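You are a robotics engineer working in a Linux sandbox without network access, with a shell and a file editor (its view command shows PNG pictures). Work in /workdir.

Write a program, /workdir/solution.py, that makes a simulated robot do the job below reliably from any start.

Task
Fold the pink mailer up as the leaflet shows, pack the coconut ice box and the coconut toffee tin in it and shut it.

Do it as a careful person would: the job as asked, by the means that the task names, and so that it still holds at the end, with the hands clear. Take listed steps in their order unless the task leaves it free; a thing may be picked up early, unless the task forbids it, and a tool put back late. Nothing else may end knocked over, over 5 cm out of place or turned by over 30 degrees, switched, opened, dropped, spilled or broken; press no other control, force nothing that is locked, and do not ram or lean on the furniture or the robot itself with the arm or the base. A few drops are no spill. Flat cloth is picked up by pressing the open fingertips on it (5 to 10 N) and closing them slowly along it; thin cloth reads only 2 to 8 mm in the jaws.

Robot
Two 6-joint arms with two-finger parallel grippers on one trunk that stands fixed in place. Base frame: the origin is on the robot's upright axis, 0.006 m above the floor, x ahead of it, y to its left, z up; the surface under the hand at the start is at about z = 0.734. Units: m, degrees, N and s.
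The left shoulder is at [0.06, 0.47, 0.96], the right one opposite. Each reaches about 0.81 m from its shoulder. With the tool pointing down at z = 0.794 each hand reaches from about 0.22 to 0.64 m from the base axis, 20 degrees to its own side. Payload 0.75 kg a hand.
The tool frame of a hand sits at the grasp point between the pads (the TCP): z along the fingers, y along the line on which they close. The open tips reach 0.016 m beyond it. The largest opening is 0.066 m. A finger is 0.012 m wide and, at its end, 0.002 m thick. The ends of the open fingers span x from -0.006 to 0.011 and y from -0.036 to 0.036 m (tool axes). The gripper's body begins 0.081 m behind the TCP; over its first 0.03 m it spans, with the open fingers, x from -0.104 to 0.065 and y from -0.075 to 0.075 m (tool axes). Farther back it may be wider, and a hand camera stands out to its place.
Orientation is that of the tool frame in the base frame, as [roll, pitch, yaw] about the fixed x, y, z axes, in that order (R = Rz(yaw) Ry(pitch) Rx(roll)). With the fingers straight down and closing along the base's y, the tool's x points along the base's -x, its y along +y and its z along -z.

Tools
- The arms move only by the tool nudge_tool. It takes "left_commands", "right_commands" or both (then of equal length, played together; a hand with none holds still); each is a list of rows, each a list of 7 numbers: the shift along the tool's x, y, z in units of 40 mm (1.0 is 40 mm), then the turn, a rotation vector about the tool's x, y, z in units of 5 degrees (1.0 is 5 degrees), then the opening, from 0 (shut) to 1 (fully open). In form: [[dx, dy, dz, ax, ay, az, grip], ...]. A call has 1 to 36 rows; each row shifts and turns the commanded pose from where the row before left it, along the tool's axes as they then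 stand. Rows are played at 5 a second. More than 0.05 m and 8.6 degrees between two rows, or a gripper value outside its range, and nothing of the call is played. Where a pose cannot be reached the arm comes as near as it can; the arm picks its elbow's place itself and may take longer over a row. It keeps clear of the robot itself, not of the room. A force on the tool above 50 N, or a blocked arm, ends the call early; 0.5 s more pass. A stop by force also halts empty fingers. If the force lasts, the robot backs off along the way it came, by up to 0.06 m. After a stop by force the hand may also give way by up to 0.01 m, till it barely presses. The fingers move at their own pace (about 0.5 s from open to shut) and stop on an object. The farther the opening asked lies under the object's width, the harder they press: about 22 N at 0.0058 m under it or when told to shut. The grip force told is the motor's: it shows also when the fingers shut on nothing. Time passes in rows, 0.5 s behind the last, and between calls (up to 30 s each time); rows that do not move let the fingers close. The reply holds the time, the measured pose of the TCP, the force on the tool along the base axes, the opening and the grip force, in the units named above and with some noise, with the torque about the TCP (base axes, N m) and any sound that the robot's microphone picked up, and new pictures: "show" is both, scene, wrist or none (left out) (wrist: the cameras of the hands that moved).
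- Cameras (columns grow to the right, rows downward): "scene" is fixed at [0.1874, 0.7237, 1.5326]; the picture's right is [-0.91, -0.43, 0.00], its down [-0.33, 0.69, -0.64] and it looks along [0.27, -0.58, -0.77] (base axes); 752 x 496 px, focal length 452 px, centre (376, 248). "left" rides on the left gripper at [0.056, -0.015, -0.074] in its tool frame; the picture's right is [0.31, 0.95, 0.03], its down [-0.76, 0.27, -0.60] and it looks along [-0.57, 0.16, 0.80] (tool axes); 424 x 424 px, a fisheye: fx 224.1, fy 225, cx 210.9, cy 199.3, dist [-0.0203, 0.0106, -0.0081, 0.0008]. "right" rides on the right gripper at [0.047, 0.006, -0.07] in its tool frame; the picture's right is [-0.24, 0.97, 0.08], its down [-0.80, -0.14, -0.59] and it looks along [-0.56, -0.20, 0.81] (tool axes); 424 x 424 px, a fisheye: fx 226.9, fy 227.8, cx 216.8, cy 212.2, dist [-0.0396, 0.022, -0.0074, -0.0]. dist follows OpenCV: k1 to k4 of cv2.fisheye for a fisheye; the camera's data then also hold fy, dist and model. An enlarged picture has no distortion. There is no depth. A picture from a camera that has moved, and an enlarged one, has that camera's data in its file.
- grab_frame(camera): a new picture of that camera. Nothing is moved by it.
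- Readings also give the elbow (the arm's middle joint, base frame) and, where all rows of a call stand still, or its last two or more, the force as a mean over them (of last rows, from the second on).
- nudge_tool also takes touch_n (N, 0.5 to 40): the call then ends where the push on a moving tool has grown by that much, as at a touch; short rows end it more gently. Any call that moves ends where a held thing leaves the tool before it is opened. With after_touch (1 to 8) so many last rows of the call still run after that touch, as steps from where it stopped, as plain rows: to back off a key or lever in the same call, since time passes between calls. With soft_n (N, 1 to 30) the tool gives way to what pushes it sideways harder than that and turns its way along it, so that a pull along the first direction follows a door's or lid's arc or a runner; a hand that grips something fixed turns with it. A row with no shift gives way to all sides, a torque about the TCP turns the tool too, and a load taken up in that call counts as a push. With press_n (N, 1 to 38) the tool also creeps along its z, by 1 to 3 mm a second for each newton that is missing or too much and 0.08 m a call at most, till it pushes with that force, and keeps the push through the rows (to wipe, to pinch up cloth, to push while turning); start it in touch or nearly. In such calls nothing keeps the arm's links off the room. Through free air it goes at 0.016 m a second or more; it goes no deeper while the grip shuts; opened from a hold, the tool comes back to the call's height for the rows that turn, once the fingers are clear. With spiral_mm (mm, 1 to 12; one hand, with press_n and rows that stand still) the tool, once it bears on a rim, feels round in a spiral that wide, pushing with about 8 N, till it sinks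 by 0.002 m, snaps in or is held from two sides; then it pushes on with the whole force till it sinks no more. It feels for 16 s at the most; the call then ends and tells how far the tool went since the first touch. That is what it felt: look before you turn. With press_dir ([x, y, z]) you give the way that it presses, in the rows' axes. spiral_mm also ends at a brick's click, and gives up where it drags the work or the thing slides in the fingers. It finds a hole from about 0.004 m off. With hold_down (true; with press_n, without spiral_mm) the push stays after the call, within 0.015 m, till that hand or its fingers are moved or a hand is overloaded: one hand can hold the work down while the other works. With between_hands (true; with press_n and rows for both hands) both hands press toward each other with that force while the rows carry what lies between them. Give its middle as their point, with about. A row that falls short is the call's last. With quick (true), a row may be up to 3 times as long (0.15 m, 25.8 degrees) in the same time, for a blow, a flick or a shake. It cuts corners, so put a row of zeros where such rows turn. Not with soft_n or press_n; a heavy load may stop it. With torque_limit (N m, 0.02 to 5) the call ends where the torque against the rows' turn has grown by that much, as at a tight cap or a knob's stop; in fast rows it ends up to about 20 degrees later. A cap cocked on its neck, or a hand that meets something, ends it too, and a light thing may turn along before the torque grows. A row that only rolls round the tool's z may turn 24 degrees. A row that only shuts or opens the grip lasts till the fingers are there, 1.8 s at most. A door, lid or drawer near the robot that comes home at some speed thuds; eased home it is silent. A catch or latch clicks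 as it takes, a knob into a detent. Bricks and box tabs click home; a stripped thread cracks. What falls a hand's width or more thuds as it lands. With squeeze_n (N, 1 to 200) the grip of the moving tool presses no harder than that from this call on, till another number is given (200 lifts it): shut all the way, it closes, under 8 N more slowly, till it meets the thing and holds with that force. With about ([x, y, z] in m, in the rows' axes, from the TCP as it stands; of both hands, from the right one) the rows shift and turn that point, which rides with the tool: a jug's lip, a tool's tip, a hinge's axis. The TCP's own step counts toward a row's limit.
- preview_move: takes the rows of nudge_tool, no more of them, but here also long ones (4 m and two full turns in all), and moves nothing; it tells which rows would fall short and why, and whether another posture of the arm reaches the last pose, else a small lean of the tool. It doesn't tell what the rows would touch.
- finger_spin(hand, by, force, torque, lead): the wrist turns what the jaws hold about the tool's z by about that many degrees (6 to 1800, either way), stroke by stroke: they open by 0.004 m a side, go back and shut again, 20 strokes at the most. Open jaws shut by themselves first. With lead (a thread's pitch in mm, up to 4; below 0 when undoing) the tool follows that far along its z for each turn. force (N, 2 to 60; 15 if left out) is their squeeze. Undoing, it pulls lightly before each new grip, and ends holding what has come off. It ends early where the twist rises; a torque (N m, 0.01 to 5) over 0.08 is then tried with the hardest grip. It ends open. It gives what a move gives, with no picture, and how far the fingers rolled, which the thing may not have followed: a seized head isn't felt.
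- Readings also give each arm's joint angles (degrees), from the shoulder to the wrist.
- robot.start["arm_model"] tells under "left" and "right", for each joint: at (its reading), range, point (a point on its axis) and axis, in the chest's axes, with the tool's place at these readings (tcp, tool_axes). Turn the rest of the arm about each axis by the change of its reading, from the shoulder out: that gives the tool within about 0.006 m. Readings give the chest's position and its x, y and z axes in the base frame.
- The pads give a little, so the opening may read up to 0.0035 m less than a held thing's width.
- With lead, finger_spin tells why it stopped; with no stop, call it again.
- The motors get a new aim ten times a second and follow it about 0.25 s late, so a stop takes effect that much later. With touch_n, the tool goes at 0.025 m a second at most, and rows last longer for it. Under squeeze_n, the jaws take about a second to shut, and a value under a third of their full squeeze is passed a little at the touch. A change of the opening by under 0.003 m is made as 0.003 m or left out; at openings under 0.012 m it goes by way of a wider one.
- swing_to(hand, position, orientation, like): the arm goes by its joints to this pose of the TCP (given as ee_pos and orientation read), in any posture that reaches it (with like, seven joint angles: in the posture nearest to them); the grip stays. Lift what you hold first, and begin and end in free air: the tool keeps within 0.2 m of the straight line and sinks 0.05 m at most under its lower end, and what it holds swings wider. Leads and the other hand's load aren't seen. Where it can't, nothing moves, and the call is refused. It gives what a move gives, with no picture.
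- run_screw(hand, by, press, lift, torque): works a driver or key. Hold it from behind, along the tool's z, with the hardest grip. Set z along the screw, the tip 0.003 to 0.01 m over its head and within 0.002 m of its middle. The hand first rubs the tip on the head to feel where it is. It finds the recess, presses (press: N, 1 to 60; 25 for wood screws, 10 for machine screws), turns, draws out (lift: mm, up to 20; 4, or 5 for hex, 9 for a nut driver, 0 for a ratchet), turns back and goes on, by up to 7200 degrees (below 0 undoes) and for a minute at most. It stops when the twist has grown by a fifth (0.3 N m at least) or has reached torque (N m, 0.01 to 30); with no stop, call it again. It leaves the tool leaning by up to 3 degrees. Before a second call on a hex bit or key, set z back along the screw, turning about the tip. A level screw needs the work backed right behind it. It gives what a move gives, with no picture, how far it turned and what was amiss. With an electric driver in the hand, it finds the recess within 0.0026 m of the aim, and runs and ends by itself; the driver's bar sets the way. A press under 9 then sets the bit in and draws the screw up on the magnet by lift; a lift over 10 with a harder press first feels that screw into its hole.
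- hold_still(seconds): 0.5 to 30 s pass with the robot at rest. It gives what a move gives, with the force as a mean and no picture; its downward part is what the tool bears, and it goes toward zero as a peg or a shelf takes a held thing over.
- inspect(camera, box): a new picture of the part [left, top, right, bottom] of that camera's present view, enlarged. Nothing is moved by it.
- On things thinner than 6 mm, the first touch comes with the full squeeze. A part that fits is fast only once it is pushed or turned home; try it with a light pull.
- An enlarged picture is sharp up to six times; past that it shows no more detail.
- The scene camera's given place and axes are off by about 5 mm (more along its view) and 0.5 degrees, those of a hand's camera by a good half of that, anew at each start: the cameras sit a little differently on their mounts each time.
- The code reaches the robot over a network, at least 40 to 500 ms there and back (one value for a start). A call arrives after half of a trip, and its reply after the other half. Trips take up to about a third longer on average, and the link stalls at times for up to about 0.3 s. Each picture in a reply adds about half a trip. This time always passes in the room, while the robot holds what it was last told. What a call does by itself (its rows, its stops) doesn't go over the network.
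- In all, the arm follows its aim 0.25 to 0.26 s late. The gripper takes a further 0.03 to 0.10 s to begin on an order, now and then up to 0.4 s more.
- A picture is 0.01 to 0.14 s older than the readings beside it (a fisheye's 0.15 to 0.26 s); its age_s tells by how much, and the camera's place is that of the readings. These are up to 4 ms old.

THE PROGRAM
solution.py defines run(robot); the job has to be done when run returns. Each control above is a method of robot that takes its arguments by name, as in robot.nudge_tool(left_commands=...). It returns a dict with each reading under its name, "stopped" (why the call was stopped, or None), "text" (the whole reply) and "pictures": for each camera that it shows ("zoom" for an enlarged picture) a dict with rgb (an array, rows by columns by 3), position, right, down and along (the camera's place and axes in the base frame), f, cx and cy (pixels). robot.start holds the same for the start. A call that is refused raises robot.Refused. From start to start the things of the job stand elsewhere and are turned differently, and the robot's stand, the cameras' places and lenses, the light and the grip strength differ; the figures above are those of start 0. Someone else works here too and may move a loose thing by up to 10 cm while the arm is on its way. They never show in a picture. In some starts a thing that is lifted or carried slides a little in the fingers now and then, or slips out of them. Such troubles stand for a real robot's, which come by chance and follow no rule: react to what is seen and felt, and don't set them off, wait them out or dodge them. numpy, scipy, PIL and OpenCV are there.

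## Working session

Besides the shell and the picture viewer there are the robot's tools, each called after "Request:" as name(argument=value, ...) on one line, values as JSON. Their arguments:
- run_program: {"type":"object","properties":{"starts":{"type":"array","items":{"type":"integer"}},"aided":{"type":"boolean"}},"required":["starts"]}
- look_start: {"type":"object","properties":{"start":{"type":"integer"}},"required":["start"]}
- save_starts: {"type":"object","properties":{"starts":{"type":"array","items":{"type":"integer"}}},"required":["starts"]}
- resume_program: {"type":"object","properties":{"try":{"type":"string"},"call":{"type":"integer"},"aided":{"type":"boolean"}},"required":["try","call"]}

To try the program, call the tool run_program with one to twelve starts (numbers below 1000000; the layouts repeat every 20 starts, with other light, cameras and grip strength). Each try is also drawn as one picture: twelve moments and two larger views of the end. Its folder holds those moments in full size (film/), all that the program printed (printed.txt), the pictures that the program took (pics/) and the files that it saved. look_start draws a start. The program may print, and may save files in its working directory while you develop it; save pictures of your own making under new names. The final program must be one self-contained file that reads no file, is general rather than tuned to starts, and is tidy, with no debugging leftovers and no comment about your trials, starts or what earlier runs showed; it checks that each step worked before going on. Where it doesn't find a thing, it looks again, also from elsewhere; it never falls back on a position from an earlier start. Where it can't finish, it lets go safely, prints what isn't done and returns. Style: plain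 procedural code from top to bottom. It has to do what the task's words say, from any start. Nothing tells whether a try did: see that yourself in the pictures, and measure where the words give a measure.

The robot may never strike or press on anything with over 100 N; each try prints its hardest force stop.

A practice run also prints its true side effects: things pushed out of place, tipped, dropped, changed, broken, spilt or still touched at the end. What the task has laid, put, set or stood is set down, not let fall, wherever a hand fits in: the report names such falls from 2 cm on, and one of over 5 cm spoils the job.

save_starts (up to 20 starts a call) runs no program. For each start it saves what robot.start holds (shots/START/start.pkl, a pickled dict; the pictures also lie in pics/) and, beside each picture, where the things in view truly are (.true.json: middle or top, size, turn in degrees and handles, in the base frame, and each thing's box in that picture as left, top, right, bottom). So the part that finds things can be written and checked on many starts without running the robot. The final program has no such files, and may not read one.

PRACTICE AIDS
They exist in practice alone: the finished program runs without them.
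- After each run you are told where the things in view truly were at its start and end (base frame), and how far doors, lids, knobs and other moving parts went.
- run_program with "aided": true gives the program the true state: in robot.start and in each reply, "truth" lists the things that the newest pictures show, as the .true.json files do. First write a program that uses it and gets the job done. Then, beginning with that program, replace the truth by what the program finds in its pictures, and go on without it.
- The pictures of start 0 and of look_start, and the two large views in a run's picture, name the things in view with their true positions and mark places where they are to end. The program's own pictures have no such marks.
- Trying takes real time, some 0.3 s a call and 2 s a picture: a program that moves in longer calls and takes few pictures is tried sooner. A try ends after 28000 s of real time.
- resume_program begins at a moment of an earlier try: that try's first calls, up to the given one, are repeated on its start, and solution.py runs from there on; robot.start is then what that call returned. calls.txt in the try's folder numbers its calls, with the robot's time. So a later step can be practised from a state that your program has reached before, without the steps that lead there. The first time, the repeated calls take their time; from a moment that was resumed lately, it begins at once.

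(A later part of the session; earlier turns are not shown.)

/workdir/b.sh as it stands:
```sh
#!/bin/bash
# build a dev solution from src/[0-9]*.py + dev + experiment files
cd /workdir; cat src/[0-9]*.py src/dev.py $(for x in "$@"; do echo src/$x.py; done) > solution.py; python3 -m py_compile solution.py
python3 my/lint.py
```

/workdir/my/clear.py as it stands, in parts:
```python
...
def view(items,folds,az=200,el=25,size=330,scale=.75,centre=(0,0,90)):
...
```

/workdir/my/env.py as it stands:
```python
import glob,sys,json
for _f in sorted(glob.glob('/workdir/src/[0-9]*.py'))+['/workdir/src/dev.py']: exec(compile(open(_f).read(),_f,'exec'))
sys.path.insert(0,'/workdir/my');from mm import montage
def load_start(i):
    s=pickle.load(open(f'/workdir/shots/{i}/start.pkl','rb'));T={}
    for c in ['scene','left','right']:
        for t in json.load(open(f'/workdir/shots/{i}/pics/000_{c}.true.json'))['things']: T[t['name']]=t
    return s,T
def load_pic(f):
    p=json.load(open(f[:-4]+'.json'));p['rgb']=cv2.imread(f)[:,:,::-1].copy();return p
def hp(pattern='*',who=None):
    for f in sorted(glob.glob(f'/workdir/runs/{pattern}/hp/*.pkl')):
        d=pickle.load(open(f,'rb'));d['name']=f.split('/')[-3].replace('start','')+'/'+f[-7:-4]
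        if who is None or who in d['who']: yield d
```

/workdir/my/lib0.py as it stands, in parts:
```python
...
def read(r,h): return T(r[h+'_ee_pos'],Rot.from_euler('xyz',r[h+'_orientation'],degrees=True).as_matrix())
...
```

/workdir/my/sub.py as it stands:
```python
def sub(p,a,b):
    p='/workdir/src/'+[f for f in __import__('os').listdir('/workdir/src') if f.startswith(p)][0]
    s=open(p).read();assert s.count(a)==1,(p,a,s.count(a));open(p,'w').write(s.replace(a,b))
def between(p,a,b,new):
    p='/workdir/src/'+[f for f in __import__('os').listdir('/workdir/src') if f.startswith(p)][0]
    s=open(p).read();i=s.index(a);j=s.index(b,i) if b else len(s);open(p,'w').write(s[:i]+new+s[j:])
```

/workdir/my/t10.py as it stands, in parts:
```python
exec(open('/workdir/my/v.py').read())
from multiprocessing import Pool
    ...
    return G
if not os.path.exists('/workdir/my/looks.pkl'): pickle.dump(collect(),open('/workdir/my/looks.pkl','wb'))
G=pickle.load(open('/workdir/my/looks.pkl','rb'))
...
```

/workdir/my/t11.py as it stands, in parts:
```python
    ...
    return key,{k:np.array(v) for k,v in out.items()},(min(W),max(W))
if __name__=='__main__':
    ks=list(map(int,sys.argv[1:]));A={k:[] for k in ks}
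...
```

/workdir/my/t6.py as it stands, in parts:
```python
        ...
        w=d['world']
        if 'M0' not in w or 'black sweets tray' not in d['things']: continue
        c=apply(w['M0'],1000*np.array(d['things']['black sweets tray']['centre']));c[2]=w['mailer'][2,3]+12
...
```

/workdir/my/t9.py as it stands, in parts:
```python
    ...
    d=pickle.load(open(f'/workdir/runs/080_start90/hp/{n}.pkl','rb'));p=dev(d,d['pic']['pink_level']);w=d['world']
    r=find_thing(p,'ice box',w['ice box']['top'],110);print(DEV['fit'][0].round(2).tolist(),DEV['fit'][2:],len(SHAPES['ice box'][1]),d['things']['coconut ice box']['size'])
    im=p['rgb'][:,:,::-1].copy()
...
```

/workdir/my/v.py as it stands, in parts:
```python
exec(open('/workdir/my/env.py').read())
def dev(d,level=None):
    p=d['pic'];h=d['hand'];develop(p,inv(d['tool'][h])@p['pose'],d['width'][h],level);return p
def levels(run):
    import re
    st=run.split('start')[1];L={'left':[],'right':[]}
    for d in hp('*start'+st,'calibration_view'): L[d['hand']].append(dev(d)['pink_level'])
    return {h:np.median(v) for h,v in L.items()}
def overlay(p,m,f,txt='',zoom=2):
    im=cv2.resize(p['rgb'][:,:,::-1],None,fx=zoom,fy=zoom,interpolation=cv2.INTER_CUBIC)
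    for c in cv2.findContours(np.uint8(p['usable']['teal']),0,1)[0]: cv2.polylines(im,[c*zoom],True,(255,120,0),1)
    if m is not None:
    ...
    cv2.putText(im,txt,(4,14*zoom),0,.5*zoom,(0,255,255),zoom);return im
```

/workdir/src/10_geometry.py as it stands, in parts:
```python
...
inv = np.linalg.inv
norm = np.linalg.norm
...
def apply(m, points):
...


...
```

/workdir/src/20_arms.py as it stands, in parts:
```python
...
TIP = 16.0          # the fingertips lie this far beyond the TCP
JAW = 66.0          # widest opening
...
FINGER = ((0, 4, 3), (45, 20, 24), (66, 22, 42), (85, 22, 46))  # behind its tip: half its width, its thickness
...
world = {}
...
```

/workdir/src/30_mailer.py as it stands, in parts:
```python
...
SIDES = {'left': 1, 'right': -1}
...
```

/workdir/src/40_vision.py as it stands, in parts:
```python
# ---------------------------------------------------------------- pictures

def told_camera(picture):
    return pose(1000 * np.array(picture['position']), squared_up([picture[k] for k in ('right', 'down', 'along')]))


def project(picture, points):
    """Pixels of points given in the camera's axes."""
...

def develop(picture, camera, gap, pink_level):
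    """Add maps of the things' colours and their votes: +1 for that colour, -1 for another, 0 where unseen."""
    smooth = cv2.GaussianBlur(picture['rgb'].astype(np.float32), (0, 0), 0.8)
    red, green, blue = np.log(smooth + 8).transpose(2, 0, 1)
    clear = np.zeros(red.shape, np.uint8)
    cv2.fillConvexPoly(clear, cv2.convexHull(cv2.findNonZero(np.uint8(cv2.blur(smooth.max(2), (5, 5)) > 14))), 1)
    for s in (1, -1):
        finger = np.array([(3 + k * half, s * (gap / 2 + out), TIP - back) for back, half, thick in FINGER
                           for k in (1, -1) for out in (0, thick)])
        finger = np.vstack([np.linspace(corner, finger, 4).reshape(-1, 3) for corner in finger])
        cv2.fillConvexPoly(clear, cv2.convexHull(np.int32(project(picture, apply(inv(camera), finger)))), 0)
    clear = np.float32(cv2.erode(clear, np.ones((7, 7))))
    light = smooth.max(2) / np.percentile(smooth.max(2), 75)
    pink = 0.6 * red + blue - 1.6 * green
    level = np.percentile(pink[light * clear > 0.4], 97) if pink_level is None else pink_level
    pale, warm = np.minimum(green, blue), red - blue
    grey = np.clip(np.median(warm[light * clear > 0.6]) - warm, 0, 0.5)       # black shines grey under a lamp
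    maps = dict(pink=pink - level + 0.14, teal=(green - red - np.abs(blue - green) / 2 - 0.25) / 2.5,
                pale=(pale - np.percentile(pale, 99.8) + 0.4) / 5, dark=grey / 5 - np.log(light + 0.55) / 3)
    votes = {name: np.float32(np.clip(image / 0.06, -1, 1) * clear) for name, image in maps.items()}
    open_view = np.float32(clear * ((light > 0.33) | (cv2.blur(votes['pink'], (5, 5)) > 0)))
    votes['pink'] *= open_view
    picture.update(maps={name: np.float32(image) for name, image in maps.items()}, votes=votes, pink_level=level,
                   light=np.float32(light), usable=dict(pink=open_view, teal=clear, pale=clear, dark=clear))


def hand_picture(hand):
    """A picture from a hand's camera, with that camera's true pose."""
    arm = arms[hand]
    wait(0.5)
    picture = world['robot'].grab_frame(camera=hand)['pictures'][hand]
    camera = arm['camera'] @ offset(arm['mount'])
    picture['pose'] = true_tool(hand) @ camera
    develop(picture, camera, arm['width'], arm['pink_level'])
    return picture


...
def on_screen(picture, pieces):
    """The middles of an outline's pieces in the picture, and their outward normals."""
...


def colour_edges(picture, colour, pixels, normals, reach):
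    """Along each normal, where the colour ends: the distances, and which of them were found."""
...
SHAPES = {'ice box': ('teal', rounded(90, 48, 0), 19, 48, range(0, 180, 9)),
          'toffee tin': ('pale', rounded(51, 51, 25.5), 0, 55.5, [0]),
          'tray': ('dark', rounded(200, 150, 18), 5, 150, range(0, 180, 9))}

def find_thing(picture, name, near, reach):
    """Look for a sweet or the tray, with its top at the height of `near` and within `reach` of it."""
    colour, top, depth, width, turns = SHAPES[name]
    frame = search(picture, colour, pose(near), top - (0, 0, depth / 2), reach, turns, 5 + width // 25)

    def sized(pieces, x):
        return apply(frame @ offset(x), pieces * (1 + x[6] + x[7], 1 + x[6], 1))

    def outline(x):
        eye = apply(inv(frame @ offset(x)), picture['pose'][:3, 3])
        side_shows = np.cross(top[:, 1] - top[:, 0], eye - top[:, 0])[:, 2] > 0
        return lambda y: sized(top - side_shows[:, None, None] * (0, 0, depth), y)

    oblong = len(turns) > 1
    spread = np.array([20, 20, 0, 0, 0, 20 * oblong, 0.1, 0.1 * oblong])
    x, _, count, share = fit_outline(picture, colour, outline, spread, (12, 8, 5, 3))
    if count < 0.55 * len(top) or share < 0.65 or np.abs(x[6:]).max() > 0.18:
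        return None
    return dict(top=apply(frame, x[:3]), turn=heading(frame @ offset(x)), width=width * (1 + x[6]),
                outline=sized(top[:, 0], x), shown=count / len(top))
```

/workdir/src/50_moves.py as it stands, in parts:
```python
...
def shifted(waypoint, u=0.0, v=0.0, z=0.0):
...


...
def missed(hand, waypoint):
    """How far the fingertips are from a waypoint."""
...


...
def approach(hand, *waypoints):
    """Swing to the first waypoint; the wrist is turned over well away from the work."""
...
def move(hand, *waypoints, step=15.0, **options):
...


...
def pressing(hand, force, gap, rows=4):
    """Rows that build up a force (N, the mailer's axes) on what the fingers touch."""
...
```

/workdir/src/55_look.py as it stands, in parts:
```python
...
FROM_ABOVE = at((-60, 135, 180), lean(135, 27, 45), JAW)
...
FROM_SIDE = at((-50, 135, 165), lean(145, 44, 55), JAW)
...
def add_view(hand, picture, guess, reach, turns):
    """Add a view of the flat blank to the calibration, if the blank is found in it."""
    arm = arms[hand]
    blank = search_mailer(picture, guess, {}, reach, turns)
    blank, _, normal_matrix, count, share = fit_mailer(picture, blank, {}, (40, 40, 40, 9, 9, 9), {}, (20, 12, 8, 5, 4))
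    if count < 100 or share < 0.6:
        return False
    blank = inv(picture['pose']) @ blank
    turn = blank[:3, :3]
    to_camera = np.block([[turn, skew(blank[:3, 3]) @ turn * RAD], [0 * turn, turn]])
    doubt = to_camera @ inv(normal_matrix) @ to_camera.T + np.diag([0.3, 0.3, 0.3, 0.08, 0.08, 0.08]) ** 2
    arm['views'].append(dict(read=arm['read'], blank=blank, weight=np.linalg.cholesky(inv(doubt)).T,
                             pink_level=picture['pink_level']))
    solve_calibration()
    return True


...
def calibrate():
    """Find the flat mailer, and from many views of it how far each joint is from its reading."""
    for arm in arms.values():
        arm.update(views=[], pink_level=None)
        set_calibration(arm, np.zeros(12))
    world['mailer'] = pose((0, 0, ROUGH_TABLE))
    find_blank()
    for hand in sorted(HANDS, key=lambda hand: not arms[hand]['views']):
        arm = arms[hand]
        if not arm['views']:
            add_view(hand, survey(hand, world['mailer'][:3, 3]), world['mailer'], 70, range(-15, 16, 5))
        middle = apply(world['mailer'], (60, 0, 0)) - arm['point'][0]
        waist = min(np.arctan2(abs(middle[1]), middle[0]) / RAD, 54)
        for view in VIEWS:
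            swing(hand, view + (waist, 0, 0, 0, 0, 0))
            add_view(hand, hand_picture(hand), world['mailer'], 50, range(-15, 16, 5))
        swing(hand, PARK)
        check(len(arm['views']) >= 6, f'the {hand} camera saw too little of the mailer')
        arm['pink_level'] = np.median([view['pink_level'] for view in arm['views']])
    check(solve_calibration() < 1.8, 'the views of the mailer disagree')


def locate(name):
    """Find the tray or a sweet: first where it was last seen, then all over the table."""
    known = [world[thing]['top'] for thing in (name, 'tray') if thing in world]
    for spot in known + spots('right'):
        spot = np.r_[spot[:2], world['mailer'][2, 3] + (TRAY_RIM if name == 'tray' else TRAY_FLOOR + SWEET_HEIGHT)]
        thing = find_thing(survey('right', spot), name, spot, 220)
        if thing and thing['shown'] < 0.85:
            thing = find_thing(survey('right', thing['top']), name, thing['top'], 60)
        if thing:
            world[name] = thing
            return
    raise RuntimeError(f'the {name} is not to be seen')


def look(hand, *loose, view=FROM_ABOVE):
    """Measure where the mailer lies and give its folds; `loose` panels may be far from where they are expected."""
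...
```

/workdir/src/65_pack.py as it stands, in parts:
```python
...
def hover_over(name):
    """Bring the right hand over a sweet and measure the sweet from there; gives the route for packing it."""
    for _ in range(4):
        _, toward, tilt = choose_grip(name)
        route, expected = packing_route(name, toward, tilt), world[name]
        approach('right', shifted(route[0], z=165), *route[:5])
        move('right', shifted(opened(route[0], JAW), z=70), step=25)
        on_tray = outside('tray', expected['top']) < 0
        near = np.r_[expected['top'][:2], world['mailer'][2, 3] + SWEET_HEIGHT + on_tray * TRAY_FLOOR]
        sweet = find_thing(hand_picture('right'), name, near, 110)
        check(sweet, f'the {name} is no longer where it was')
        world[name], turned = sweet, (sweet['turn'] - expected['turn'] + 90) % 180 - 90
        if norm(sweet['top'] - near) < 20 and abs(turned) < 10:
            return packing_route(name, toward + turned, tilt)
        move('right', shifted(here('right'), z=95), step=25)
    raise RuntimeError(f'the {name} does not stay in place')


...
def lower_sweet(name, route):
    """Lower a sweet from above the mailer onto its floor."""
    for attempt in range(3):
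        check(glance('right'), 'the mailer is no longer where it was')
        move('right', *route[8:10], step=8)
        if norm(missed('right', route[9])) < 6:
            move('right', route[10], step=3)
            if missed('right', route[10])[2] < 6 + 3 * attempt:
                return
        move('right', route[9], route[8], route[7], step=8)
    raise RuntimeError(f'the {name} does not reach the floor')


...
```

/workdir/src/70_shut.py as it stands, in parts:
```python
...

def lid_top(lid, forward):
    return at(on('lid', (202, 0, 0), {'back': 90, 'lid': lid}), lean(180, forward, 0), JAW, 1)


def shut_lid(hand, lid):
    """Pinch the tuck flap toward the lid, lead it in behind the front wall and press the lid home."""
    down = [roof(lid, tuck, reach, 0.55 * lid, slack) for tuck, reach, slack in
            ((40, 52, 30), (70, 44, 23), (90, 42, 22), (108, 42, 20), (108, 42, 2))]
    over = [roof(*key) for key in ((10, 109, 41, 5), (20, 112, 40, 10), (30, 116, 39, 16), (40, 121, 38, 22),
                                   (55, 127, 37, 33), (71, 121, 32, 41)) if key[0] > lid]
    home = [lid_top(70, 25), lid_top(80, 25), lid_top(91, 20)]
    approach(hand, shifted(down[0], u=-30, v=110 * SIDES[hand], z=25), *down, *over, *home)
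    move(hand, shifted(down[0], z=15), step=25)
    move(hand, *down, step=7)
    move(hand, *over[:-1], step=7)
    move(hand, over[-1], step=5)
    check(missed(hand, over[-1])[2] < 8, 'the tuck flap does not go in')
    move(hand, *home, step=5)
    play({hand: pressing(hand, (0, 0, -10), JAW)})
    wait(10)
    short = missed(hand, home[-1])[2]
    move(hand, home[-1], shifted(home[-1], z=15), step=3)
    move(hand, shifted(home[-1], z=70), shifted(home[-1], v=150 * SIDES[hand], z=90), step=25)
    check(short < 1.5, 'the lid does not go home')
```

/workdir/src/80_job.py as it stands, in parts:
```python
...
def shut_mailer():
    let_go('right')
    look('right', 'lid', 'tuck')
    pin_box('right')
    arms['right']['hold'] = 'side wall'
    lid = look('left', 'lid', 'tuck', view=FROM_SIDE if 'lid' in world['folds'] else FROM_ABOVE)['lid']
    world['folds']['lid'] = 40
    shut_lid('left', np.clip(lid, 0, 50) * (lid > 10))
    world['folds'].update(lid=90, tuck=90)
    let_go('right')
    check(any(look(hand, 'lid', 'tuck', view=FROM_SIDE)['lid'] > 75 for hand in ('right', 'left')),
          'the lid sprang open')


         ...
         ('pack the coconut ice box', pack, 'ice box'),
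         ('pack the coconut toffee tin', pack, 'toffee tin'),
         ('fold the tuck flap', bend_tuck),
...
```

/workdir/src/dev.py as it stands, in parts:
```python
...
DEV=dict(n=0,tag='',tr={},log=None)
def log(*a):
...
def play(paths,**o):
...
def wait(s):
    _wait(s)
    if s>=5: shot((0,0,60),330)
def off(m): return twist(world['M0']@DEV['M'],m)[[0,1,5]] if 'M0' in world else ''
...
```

```bash
cd /workdir && python3 - <<'E'
exec(open('/workdir/my/sub.py').read())
s=open('/workdir/src/40_vision.py').read()
a=s.index('def develop(');b=s.index('def hand_picture(')
s=s[:a]+'''def clear_view(picture, brightness, camera, gap):
    """The mask of what lies within the lens's circle and not behind the hand's own fingers."""
    clear = np.zeros(brightness.shape, np.uint8)
    cv2.fillConvexPoly(clear, cv2.convexHull(cv2.findNonZero(np.uint8(cv2.blur(brightness, (5, 5)) > 14))), 1)
    for s in (1, -1):
        finger = np.array([(3 + k * half, s * (gap / 2 + out), TIP - back) for back, half, thick in FINGER
                           for k in (1, -1) for out in (0, thick)])
        finger = np.vstack([np.linspace(corner, finger, 4).reshape(-1, 3) for corner in finger])
        cv2.fillConvexPoly(clear, cv2.convexHull(np.int32(project(picture, apply(inv(camera), finger)))), 0)
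    return np.float32(cv2.erode(clear, np.ones((7, 7))))


def develop(picture, camera, gap, tints):
    """Add maps of the things' colours and their votes: +1 for that colour, -1 for another, 0 where unseen.

    `tints` are how pink the card and how ruddy the table look to this camera; without them they are measured.
    """
    smooth = cv2.GaussianBlur(picture['rgb'].astype(np.float32), (0, 0), 0.8)
    red, green, blue = np.log(smooth + 8).transpose(2, 0, 1)
    clear, light = clear_view(picture, smooth.max(2), camera, gap), smooth.max(2) / np.percentile(smooth.max(2), 75)
    pink, ruddy, lit = 0.6 * red + blue - 1.6 * green, red - green, light * clear > 0.6
    if tints is None:
        card = np.percentile(pink[light * clear > 0.4], 97)
        tints = card, np.percentile(ruddy[lit & (pink <= max(card - 0.19, np.median(pink[lit])))], 75)
    brown = 1.2 * (ruddy - tints[1] - 0.11)                             # pink that gets its light from the table
    grey = np.clip(np.median((red - blue)[lit]) - red + blue, 0, 0.5)   # black that shines under a lamp
    teal, pale = (green - red - np.abs(blue - green) / 2 - 0.25) / 2.5, np.minimum(green, blue)
    maps = dict(pink=np.logaddexp(15 * (pink - tints[0] + 0.14), 15 * brown) / 15 - 0.02,
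                teal=cv2.morphologyEx(teal, cv2.MORPH_CLOSE, LETTER_SIZE),
                pale=(pale - np.percentile(pale, 99.8) + 0.4) / 5, dark=grey / 5 - np.log(light + 0.55) / 3)
    votes = {name: np.float32(np.clip(image / 0.06, -1, 1) * clear) for name, image in maps.items()}
    open_view = np.float32(clear * ((light > 0.33) | (cv2.blur(votes['pink'], (5, 5)) > 0)))
    votes['pink'] *= open_view
    picture.update(maps={name: np.float32(image) for name, image in maps.items()}, votes=votes, tints=tints,
                   light=np.float32(light), usable=dict(pink=open_view, teal=clear, pale=clear, dark=clear))


'''+s[b:]
s=s.replace("arm['pink_level']","arm['tints']")
s=s.replace('''pictures

def told''','''pictures

LETTER_SIZE = cv2.getStructuringElement(cv2.MORPH_ELLIPSE, (17, 17))       # print up to this size is painted over


def told''')
s=s.replace("0.1, 0.1 * oblong])","0.1, 0.05 * oblong])").replace("np.abs(x[6:]).max() > 0.18:","np.any(np.abs(x[6:]) > (0.18, 0.1)):")
open('/workdir/src/40_vision.py','w').write(s)
sub('55',"pink_level=picture['pink_level']","tints=picture['tints']")
sub('55',"pink_level=None","tints=None")
sub('55',"arm['pink_level'] = np.median([view['pink_level'] for view in arm['views']])","arm['tints'] = np.median([view['tints'] for view in arm['views']], 0)")
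E
cat >> my/v.py <<'E'
_T={}
def tints_of(d):
    if 'tints' in d['pic']: return d['pic']['tints']
    run=d['name'].split('/')[0].replace('_','_start');k=(run,d['hand'])
    if k not in _T: _T[k]=np.median([dev(x)['tints'] for x in hp(run,'calibrate') if x['hand']==d['hand']] or [(d['pic']['pink_level'],.3)],0)
    return _T[k]
E
cat > my/t3.py <<'E'
exec(open('/workdir/my/v.py').read())
from multiprocessing import Pool
cv2.setNumThreads(1)
TN={'ice box':'coconut ice box','toffee tin':'coconut toffee tin','tray':'black sweets tray'}
_fo=fit_outline
def fit_outline(*a):
    r=_fo(*a);DEV['fit']=r;return r
def job(run):
    rng=np.random.default_rng(0);out=[]
    for l in open(f'/workdir/runs/{run}/log.txt'):
        m=re.match(r'FIND (\d+) (ice box|toffee tin|tray) (None)?',l)
        if not m: continue
        name=m.group(2);d=pickle.load(open(f'/workdir/runs/{run}/hp/{int(m.group(1)):03d}.pkl','rb'));d['name']=run.replace('start','')+'/'+m.group(1)
        if TN[name] not in d['fresh']: continue
        p=dev(d,(0,0));w=d['world'];t=d['things'][TN[name]]
        c=apply(w['M0'],1000*np.array(t['centre']));c[2]=w['mailer'][2,3]+(12 if name=='tray' else 22.5);h=d['who'][-2][0]=='h'
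        for k in range(3 if h else 1):
            r=find_thing(p,name,c+np.r_[rng.uniform(-30,30,2),0],60);x,_,n,s=DEV['fit']
            out.append((name,h,d['name'],m.group(3),r and norm((r['top']-c)[:2]),r and r['width']-1000*min(t['size'][:2]),x[7],s,n/len(SHAPES[name][1]),max(t['size'])))
    return out
if __name__=='__main__':
    R=sum(Pool(2).map(job,sorted({k[0] for k in pickle.load(open('/workdir/my/looks.pkl','rb'))})),[])
    for name in TN:
      for h in (0,1):
        Q=[r for r in R if r[0]==name and r[1]==h];A=np.array([r[4:] for r in Q if r[4] is not None])
        if len(Q): print(name,h,len(Q),len(A),'min',A.min(0).round(3).tolist(),'mean',A.mean(0).round(2).tolist(),'max',A.max(0).round(3).tolist())
        for r in Q:
            if r[4] is None or r[4]>4.5 or r[7]<.8: print('   ',r[2],r[3],[x and round(float(x),2) for x in r[4:]])
E
OMP_NUM_THREADS=1 OPENBLAS_NUM_THREADS=1 timeout 570 python3 my/t3.py
```

```text
ice box 0 104 104 min [0.177, -5.88, -0.073, 0.897, 0.897, 0.083] mean [3.09, -2.13, 0.02, 0.99, 0.99, 0.09] max [6.104, 2.597, 0.062, 1.0, 1.0, 0.097]
    047_27/362 None [5.1, -0.37, -0.01, 0.97, 0.97, 0.09]
    048_36/383 None [5.57, -4.47, -0.01, 0.9, 0.9, 0.1]
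    051_42/440 None [5.56, 0.66, -0.01, 0.97, 0.97, 0.08]
    051_43/418 None [5.15, 0.89, -0.01, 1.0, 1.0, 0.09]
    051_44/369 None [4.88, -1.16, 0.03, 1.0, 1.0, 0.09]
    051_46/380 None [5.64, -1.86, 0.02, 1.0, 1.0, 0.09]
    052_47/362 None [4.64, 0.11, -0.02, 0.95, 0.95, 0.09]
    054_66/366 None [6.1, -1.66, 0.01, 1.0, 1.0, 0.09]
    054_66/394 None [5.85, -4.33, 0.04, 1.0, 1.0, 0.09]
    070_56/397 None [4.93, -4.35, -0.01, 0.97, 0.97, 0.1]
    070_63/368 None [4.94, 1.61, -0.02, 1.0, 1.0, 0.09]
    074_62/371 None [4.57, 0.19, 0.0, 0.93, 0.93, 0.08]
    074_62/399 None [4.53, -3.24, 0.01, 1.0, 1.0, 0.08]
    074_67/380 None [5.04, -0.25, -0.01, 0.97, 0.97, 0.09]
    074_72/372 None [4.77, -0.36, 0.02, 1.0, 1.0, 0.09]
    074_72/401 None [4.8, -4.31, 0.03, 0.98, 0.98, 0.09]
ice box 1 159 159 min [0.254, -0.975, -0.018, 0.911, 0.845, 0.083] mean [2.03, 0.35, -0.0, 0.98, 0.98, 0.09] max [4.507, 1.254, 0.015, 1.0, 1.0, 0.097]
    074_72/377 None [4.51, 0.53, -0.0, 1.0, 1.0, 0.09]
    074_72/377 None [4.51, 0.52, -0.0, 1.0, 1.0, 0.09]
    074_72/377 None [4.5, 0.52, -0.0, 1.0, 1.0, 0.09]
toffee tin 0 165 164 min [0.187, -1.828, 0.0, 0.778, 0.778, 0.051] mean [1.61, -0.13, 0.0, 0.98, 0.98, 0.06] max [4.377, 1.695, 0.0, 1.0, 1.0, 0.059]
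    070_56/408 None [None, None, np.float64(0.0), 0.5, 0.5, 0.06]
    070_56/441 None [1.45, -0.65, np.float64(0.0), 0.78, 0.78, 0.06]
    070_56/444 None [1.19, -0.82, np.float64(0.0), 0.78, 0.78, 0.06]
toffee tin 1 165 165 min [0.662, -0.175, 0.0, 0.722, 0.722, 0.051] mean [1.83, 1.12, 0.0, 0.98, 0.98, 0.06] max [4.354, 2.114, 0.0, 1.0, 1.0, 0.059]
    051_42/484 None [1.43, 0.92, np.float64(0.0), 0.72, 0.72, 0.06]
    051_42/484 None [1.43, 0.93, np.float64(0.0), 0.72, 0.72, 0.06]
    051_42/484 None [1.43, 0.92, np.float64(0.0), 0.72, 0.72, 0.06]
    051_42/514 None [2.06, 0.9, np.float64(0.0), 0.78, 0.78, 0.06]
    051_42/514 None [2.06, 0.9, np.float64(0.0), 0.78, 0.78, 0.06]
    051_42/514 None [2.07, 0.89, np.float64(0.0), 0.78, 0.78, 0.06]
tray 0 177 159 min [0.081, -2.877, -0.043, 0.942, 0.608, 0.186] mean [1.85, 0.26, 0.01, 1.0, 0.97, 0.2] max [4.108, 5.891, 0.093, 1.028, 1.0, 0.214]
    047_29/61 None [None, None, -0.11, 1.0, 1.0, 0.19]
    047_29/373 None [None, None, -0.11, 1.0, 1.0, 0.19]
    047_29/416 None [None, None, -0.11, 1.0, 1.0, 0.19]
    047_30/61 None [None, None, 0.0, 0.97, 0.43, 0.21]
    047_30/64 None [None, None, np.float64(0.0), np.float64(0.0), np.float64(0.0), 0.21]
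    052_49/61 None [None, None, -0.11, 1.0, 0.95, 0.19]
    052_49/367 None [None, None, -0.11, 1.0, 1.0, 0.19]
    052_49/410 None [None, None, -0.11, 1.0, 1.0, 0.19]
    052_50/61 None [None, None, 0.01, 0.99, 0.47, 0.21]
    052_50/64 None [None, None, np.float64(0.0), np.float64(0.0), np.float64(0.0), 0.21]
    074_69/61 None [None, None, -0.11, 1.01, 0.96, 0.19]
    074_69/360 None [None, None, -0.11, 1.0, 1.0, 0.19]
    074_69/403 None [None, None, -0.11, 1.0, 1.0, 0.19]
    074_70/61 None [None, None, 0.02, 0.99, 0.53, 0.21]
    080_89/61 None [None, None, -0.11, 1.0, 1.0, 0.19]
    080_89/344 None [None, None, -0.11, 1.0, 1.0, 0.19]
    080_89/384 None [None, None, -0.11, 1.0, 1.0, 0.19]
    080_90/61 None [None, None, 0.0, 0.97, 0.44, 0.21]
```

```bash
cd /workdir && python3 - <<'E'
exec(open('/workdir/my/sub.py').read())
sub('40',"np.any(np.abs(x[6:]) > (0.18, 0.1)):","np.abs(x[6:]).max() > 0.18:")
E
cat > my/t9.py <<'E'
exec(open('/workdir/my/v.py').read())
_fo=fit_outline
def fit_outline(p,c,o,*a):
    r=_fo(p,c,o,*a);DEV['fit']=r;DEV['px']=on_screen(p,o(r[0])(r[0]));return r
ims=[]
def vote(p,c): return cv2.cvtColor(np.uint8(127+127*np.clip(p['maps'][c]/.2,-1,1)),cv2.COLOR_GRAY2BGR)
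for run,n in (('070_start56',408),('070_start56',441),('051_start42',484)):
    d=pickle.load(open(f'/workdir/runs/{run}/hp/{n}.pkl','rb'));p=dev(d,(0,0));w=d['world']
    r=find_thing(p,'toffee tin',w['toffee tin']['top'],110)
    im=p['rgb'][:,:,::-1].copy();px,nn=DEV['px'];ds,fo=colour_edges(p,'pale',px,nn,3)
    c=np.int32(px.mean(0));h=int(np.ptp(px,axis=0).max())
    for q,f in zip(px+3*nn,fo): im[int(q[1]),int(q[0])]=(0,255,0) if f else (0,0,255)
    ims.append(np.vstack([cv2.resize(x[max(0,c[1]-h):c[1]+h,max(0,c[0]-h):c[0]+h],(300,300)) for x in(im,vote(p,'pale'))]))
cv2.imwrite('/workdir/my/a.png',np.hstack(ims))
E
python3 my/t9.py
```

```text
(no output)
```

View /workdir/my/a.png

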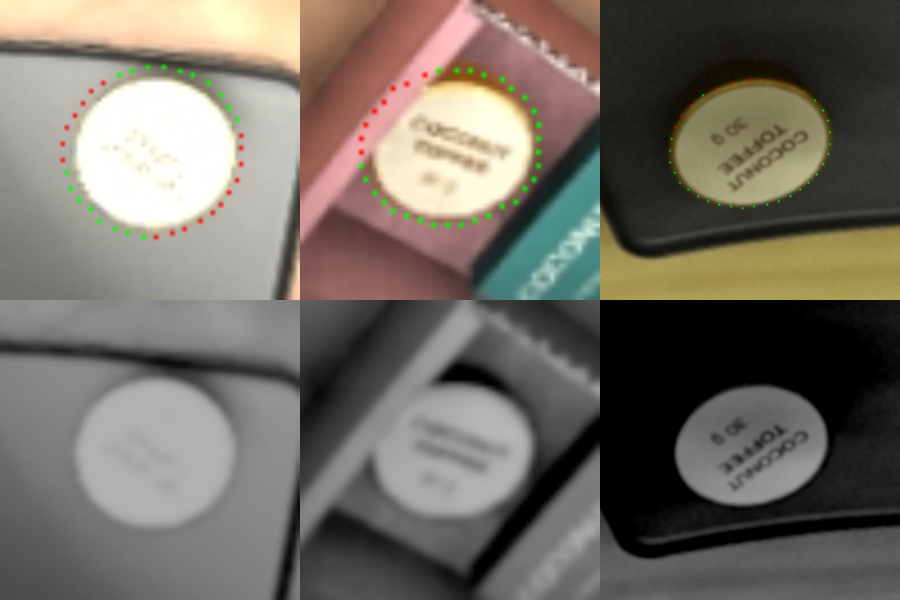

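```bash
cd /workdir && grep -n "pale" src/40_vision.py && python3 - <<'E'
exec(open('/workdir/my/sub.py').read())
sub('40',"""                pale=(pale - np.percentile(pale, 99.8) + 0.4) / 5, dark=grey / 5 - np.log(light + 0.55) / 3)""",
"""                pale=(pale - cv2.GaussianBlur(pale, (0, 0), 16) - 0.1) / 2.5, dark=grey / 5 - np.log(light + 0.55) / 3)""")
E
sed -i "s/c+np.r_\[rng.uniform(-30,30,2),0\],60)/c+np.r_[rng.uniform(-70,70,2),0],110 if h else 220)/; s/if TN\[name\] not in d\['fresh'\]: continue/if TN[name] not in d['fresh'] or name not in sys.argv: continue/; s/r\[4\]>4.5/r[4]>6.5/" my/t3.py; OMP_NUM_THREADS=1 OPENBLAS_NUM_THREADS=1 timeout 570 python3 my/t3.py "toffee tin"
```

```text
55:    teal, pale = (green - red - np.abs(blue - green) / 2 - 0.25) / 2.5, np.minimum(green, blue)
58:                pale=(pale - np.percentile(pale, 99.8) + 0.4) / 5, dark=grey / 5 - np.log(light + 0.55) / 3)
63:                   light=np.float32(light), usable=dict(pink=open_view, teal=clear, pale=clear, dark=clear))
217:          'toffee tin': ('pale', rounded(51, 51, 25.5), 0, 55.5, [0]),
toffee tin 0 165 162 min [0.195, -1.831, 0.0, 0.833, 0.833, 0.051] mean [1.63, -0.15, 0.0, 0.99, 0.99, 0.06] max [4.373, 2.231, 0.0, 1.0, 1.0, 0.059]
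    047_29/457 None [None, None, np.float64(0.0), 0.5, 0.5, 0.05]
    047_29/460 None [None, None, np.float64(0.0), 0.47, 0.47, 0.05]
    074_71/463 None [None, None, np.float64(0.0), 0.5, 0.5, 0.05]
toffee tin 1 165 165 min [0.662, 0.238, 0.0, 0.861, 0.861, 0.051] mean [1.8, 1.2, 0.0, 1.0, 1.0, 0.06] max [4.355, 2.221, 0.0, 1.0, 1.0, 0.059]
```

```bash
cd /workdir && python3 - <<'E'
exec(open('/workdir/my/sub.py').read())
sub('40',"""                pale=(pale - cv2.GaussianBlur(pale, (0, 0), 16) - 0.1) / 2.5, dark=grey / 5 - np.log(light + 0.55) / 3)""",
"""                pale=(pale - 0.6 * cv2.GaussianBlur(pale, (0, 0), 16) - 0.4 * np.percentile(pale, 99.8) + 0.07) / 3,
                dark=grey / 5 - np.log(light + 0.55) / 3)""")
E
sed -i "s/range(3 if h else 1)/range(2)/" my/t3.py;  OMP_NUM_THREADS=1 OPENBLAS_NUM_THREADS=1 timeout 570 python3 my/t3.py "toffee tin"
```

```text
toffee tin 0 330 328 min [0.193, -1.831, 0.0, 0.806, 0.806, 0.051] mean [1.62, -0.14, 0.0, 0.99, 0.99, 0.06] max [4.374, 2.236, 0.0, 1.0, 1.0, 0.059]
    047_29/457 None [None, None, np.float64(0.0), 0.44, 0.44, 0.05]
    047_29/457 None [None, None, np.float64(0.0), 0.44, 0.44, 0.05]
toffee tin 1 110 110 min [0.662, -0.06, 0.0, 0.722, 0.722, 0.051] mean [1.83, 1.14, 0.0, 0.98, 0.98, 0.06] max [4.356, 2.215, 0.0, 1.0, 1.0, 0.059]
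    051_42/484 None [1.34, 1.03, np.float64(0.0), 0.72, 0.72, 0.06]
    051_42/484 None [1.33, 1.04, np.float64(0.0), 0.72, 0.72, 0.06]
    051_42/514 None [1.86, 1.08, np.float64(0.0), 0.72, 0.72, 0.06]
    051_42/514 None [1.84, 1.11, np.float64(0.0), 0.72, 0.72, 0.06]
    074_62/415 None [1.49, -0.06, np.float64(0.0), 0.72, 0.72, 0.06]
    074_62/415 None [1.49, -0.06, np.float64(0.0), 0.72, 0.72, 0.06]
```

```bash
cd /workdir && sed -i "s/(('070_start56',408),('070_start56',441),('051_start42',484))/(('047_start29',457),('074_start71',463),('051_start42',484),('074_start62',415))/; s/w\['toffee tin'\]\['top'\],110)/np.r_[w['toffee tin']['top'][:2],w['mailer'][2,3]+22.5],40);print(DEV['fit'][0].round(2).tolist(),DEV['fit'][3])/" my/t9.py; python3 my/t9.py
```

```text
[-0.38, 0.36, 0.0, 0.0, 0.0, 0.0, -0.06, 0.0] 0.9166666666666666
[1.09, -3.19, 0.0, 0.0, 0.0, 0.0, -0.06, 0.0] 0.8888888888888888
[-0.41, -0.24, 0.0, 0.0, 0.0, 0.0, 0.06, 0.0] 0.7222222222222222
[-0.66, -0.27, 0.0, 0.0, 0.0, 0.0, 0.04, 0.0] 0.7222222222222222
```

View /workdir/my/a.png

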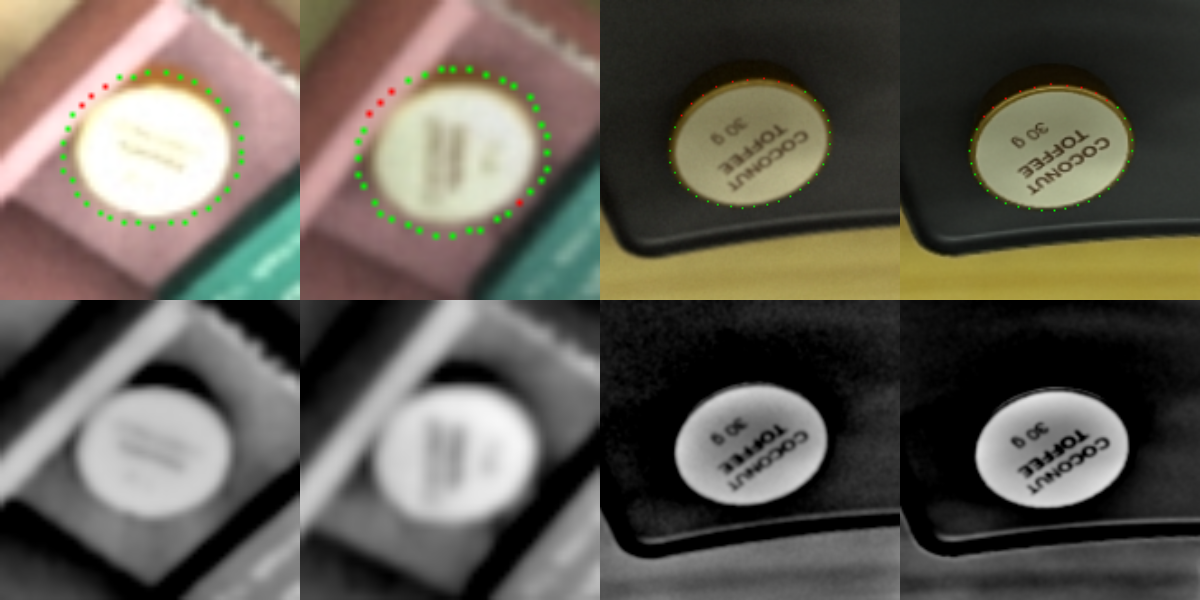

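```bash
cd /workdir && python3 - <<'E'
exec(open('/workdir/my/sub.py').read())
sub('40',"""                pale=(pale - 0.6 * cv2.GaussianBlur(pale, (0, 0), 16) - 0.4 * np.percentile(pale, 99.8) + 0.07) / 3,
                dark=grey / 5 - np.log(light + 0.55) / 3)""",
"""                pale=(pale - cv2.GaussianBlur(pale, (0, 0), 16) - 0.1) / 2.5, dark=grey / 5 - np.log(light + 0.55) / 3)""")
sub('40','''def find_thing(picture, name, near, reach):
    """Look for a sweet or the tray, with its top at the height of `near` and within `reach` of it."""
''','''def fit_thing(picture, name, near, reach):
    """The likeliest place of a sweet or the tray, with its top at the height of `near` and within `reach` of it."""
''')
s=open('/workdir/src/40_vision.py').read().rstrip('\n')+'''


def find_thing(picture, name, near, *reaches):
    fits = [fit_thing(picture, name, near, reach) for reach in reaches]
    return max(filter(None, fits), key=lambda thing: thing['shown'], default=None)


'''
open('/workdir/src/40_vision.py','w').write(s)
sub('55',"name, spot, 220)","name, spot, 35, 100, 220)")
sub('65',"name, near, 110)","name, near, 35, 110)")
sub('65','''            if missed('right', route[10])[2] < 6 + 3 * attempt:
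                return
''','''            short = missed('right', route[10])[2]
            if short < 8 + 2 * attempt:     # slid toward the back wall, it leaves room for the tuck flap
                move('right', *[shifted(route[10], u=u, z=max(short - 1, 0)) for u in (0, 5)], step=3)
                return
''')
E
sed -i "s/c+np.r_\[rng.uniform(-70,70,2),0\],110 if h else 220)/c+np.r_[rng.uniform(-1,1,2)*(20,80)[k],0],*((35,110) if h else (35,100,220)))/" my/t3.py;  OMP_NUM_THREADS=1 OPENBLAS_NUM_THREADS=1 timeout 570 python3 my/t3.py "toffee tin" "ice box"
```

```text
ice box 0 208 208 min [0.175, -5.906, -0.073, 0.897, 0.897, 0.083] mean [3.09, -2.12, 0.02, 0.99, 0.99, 0.09] max [6.104, 2.603, 0.062, 1.0, 1.0, 0.097]
ice box 1 106 106 min [0.253, -0.974, -0.018, 0.911, 0.845, 0.083] mean [2.03, 0.35, -0.0, 0.98, 0.98, 0.09] max [4.506, 1.255, 0.015, 1.0, 1.0, 0.097]
toffee tin 0 330 326 min [0.193, -1.838, 0.0, 0.472, 0.472, 0.051] mean [1.63, -0.14, 0.0, 0.98, 0.98, 0.06] max [4.375, 2.235, 0.0, 1.0, 1.0, 0.059]
    047_29/457 None [None, None, np.float64(0.0), 0.5, 0.5, 0.05]
    047_29/457 None [0.79, 1.32, np.float64(0.0), 0.5, 0.5, 0.05]
    047_29/460 None [None, None, np.float64(0.0), 0.47, 0.47, 0.05]
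    048_36/424 None [None, None, np.float64(0.0), 0.5, 0.5, 0.06]
    051_42/437 None [2.4, 0.4, np.float64(0.0), 0.47, 0.47, 0.06]
    051_42/437 None [2.39, 0.41, np.float64(0.0), 0.47, 0.47, 0.06]
    070_56/441 None [1.49, -0.81, np.float64(0.0), 0.53, 0.53, 0.06]
    070_63/439 None [1.08, -0.4, np.float64(0.0), 0.56, 0.56, 0.06]
    070_63/442 None [1.14, -0.2, np.float64(0.0), 0.53, 0.53, 0.06]
    074_71/463 None [None, None, np.float64(0.0), 0.5, 0.5, 0.05]
toffee tin 1 110 110 min [0.662, 0.238, 0.0, 0.861, 0.861, 0.051] mean [1.8, 1.2, 0.0, 0.99, 0.99, 0.06] max [4.356, 2.219, 0.0, 1.0, 1.0, 0.059]
```

```bash
cd /workdir && python3 - <<'E'
exec(open('/workdir/my/sub.py').read())
sub('70','''def shut_lid(hand, lid):
    """Pinch the tuck flap toward the lid, lead it in behind the front wall and press the lid home."""
''','''def lead_tuck_in(hand, lid):
    """Pinch the tuck flap toward the lid and lead it in behind the front wall."""
''')
sub('70','''    home = [lid_top(70, 25), lid_top(80, 25), lid_top(91, 20)]
    approach(hand, shifted(down[0], u=-30, v=110 * SIDES[hand], z=25), *down, *over, *home)
''','''    approach(hand, shifted(down[0], u=-30, v=110 * SIDES[hand], z=25), *down, *over, lid_top(70), lid_top(91))
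''')
sub('70','''    move(hand, *home, step=5)
    play({hand: pressing(hand, (0, 0, -10), JAW)})
''','''

def press_lid(hand, force):
    home = [lid_top(70), lid_top(80), lid_top(91, 20)]
    move(hand, *home, step=5)
    play({hand: pressing(hand, (0, 0, -force), JAW)})
''')
sub('70','def lid_top(lid, forward):','def lid_top(lid, forward=25):')
sub('80','''    lid = look('left', 'lid', 'tuck', view=FROM_SIDE if 'lid' in world['folds'] else FROM_ABOVE)['lid']
    world['folds']['lid'] = 40
    shut_lid('left', np.clip(lid, 0, 50) * (lid > 10))
    world['folds'].update(lid=90, tuck=90)
''','''    folds = look('left', 'lid', 'tuck', view=FROM_SIDE if 'lid' in world['folds'] else FROM_ABOVE)
    tucked_in = folds['lid'] > 65 and folds['lid'] + folds['tuck'] > 160
    if tucked_in:
        approach('left', shifted(lid_top(70), z=70), lid_top(91))
    else:
        world['folds'].update(lid=40, tuck=65)
        lead_tuck_in('left', np.clip(folds['lid'], 0, 50) * (folds['lid'] > 10))
    world['folds'].update(lid=90, tuck=90)
    press_lid('left', 18 if tucked_in else 10)
''')
E
sed -i "s/^SHOTS=.*/SHOTS=set()/; s/    if s>=5: shot((0,0,60),330)/    if s>=5: shot((0,0,60),330)/" src/dev.py; ./b.sh
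```

```text
(no output)
```

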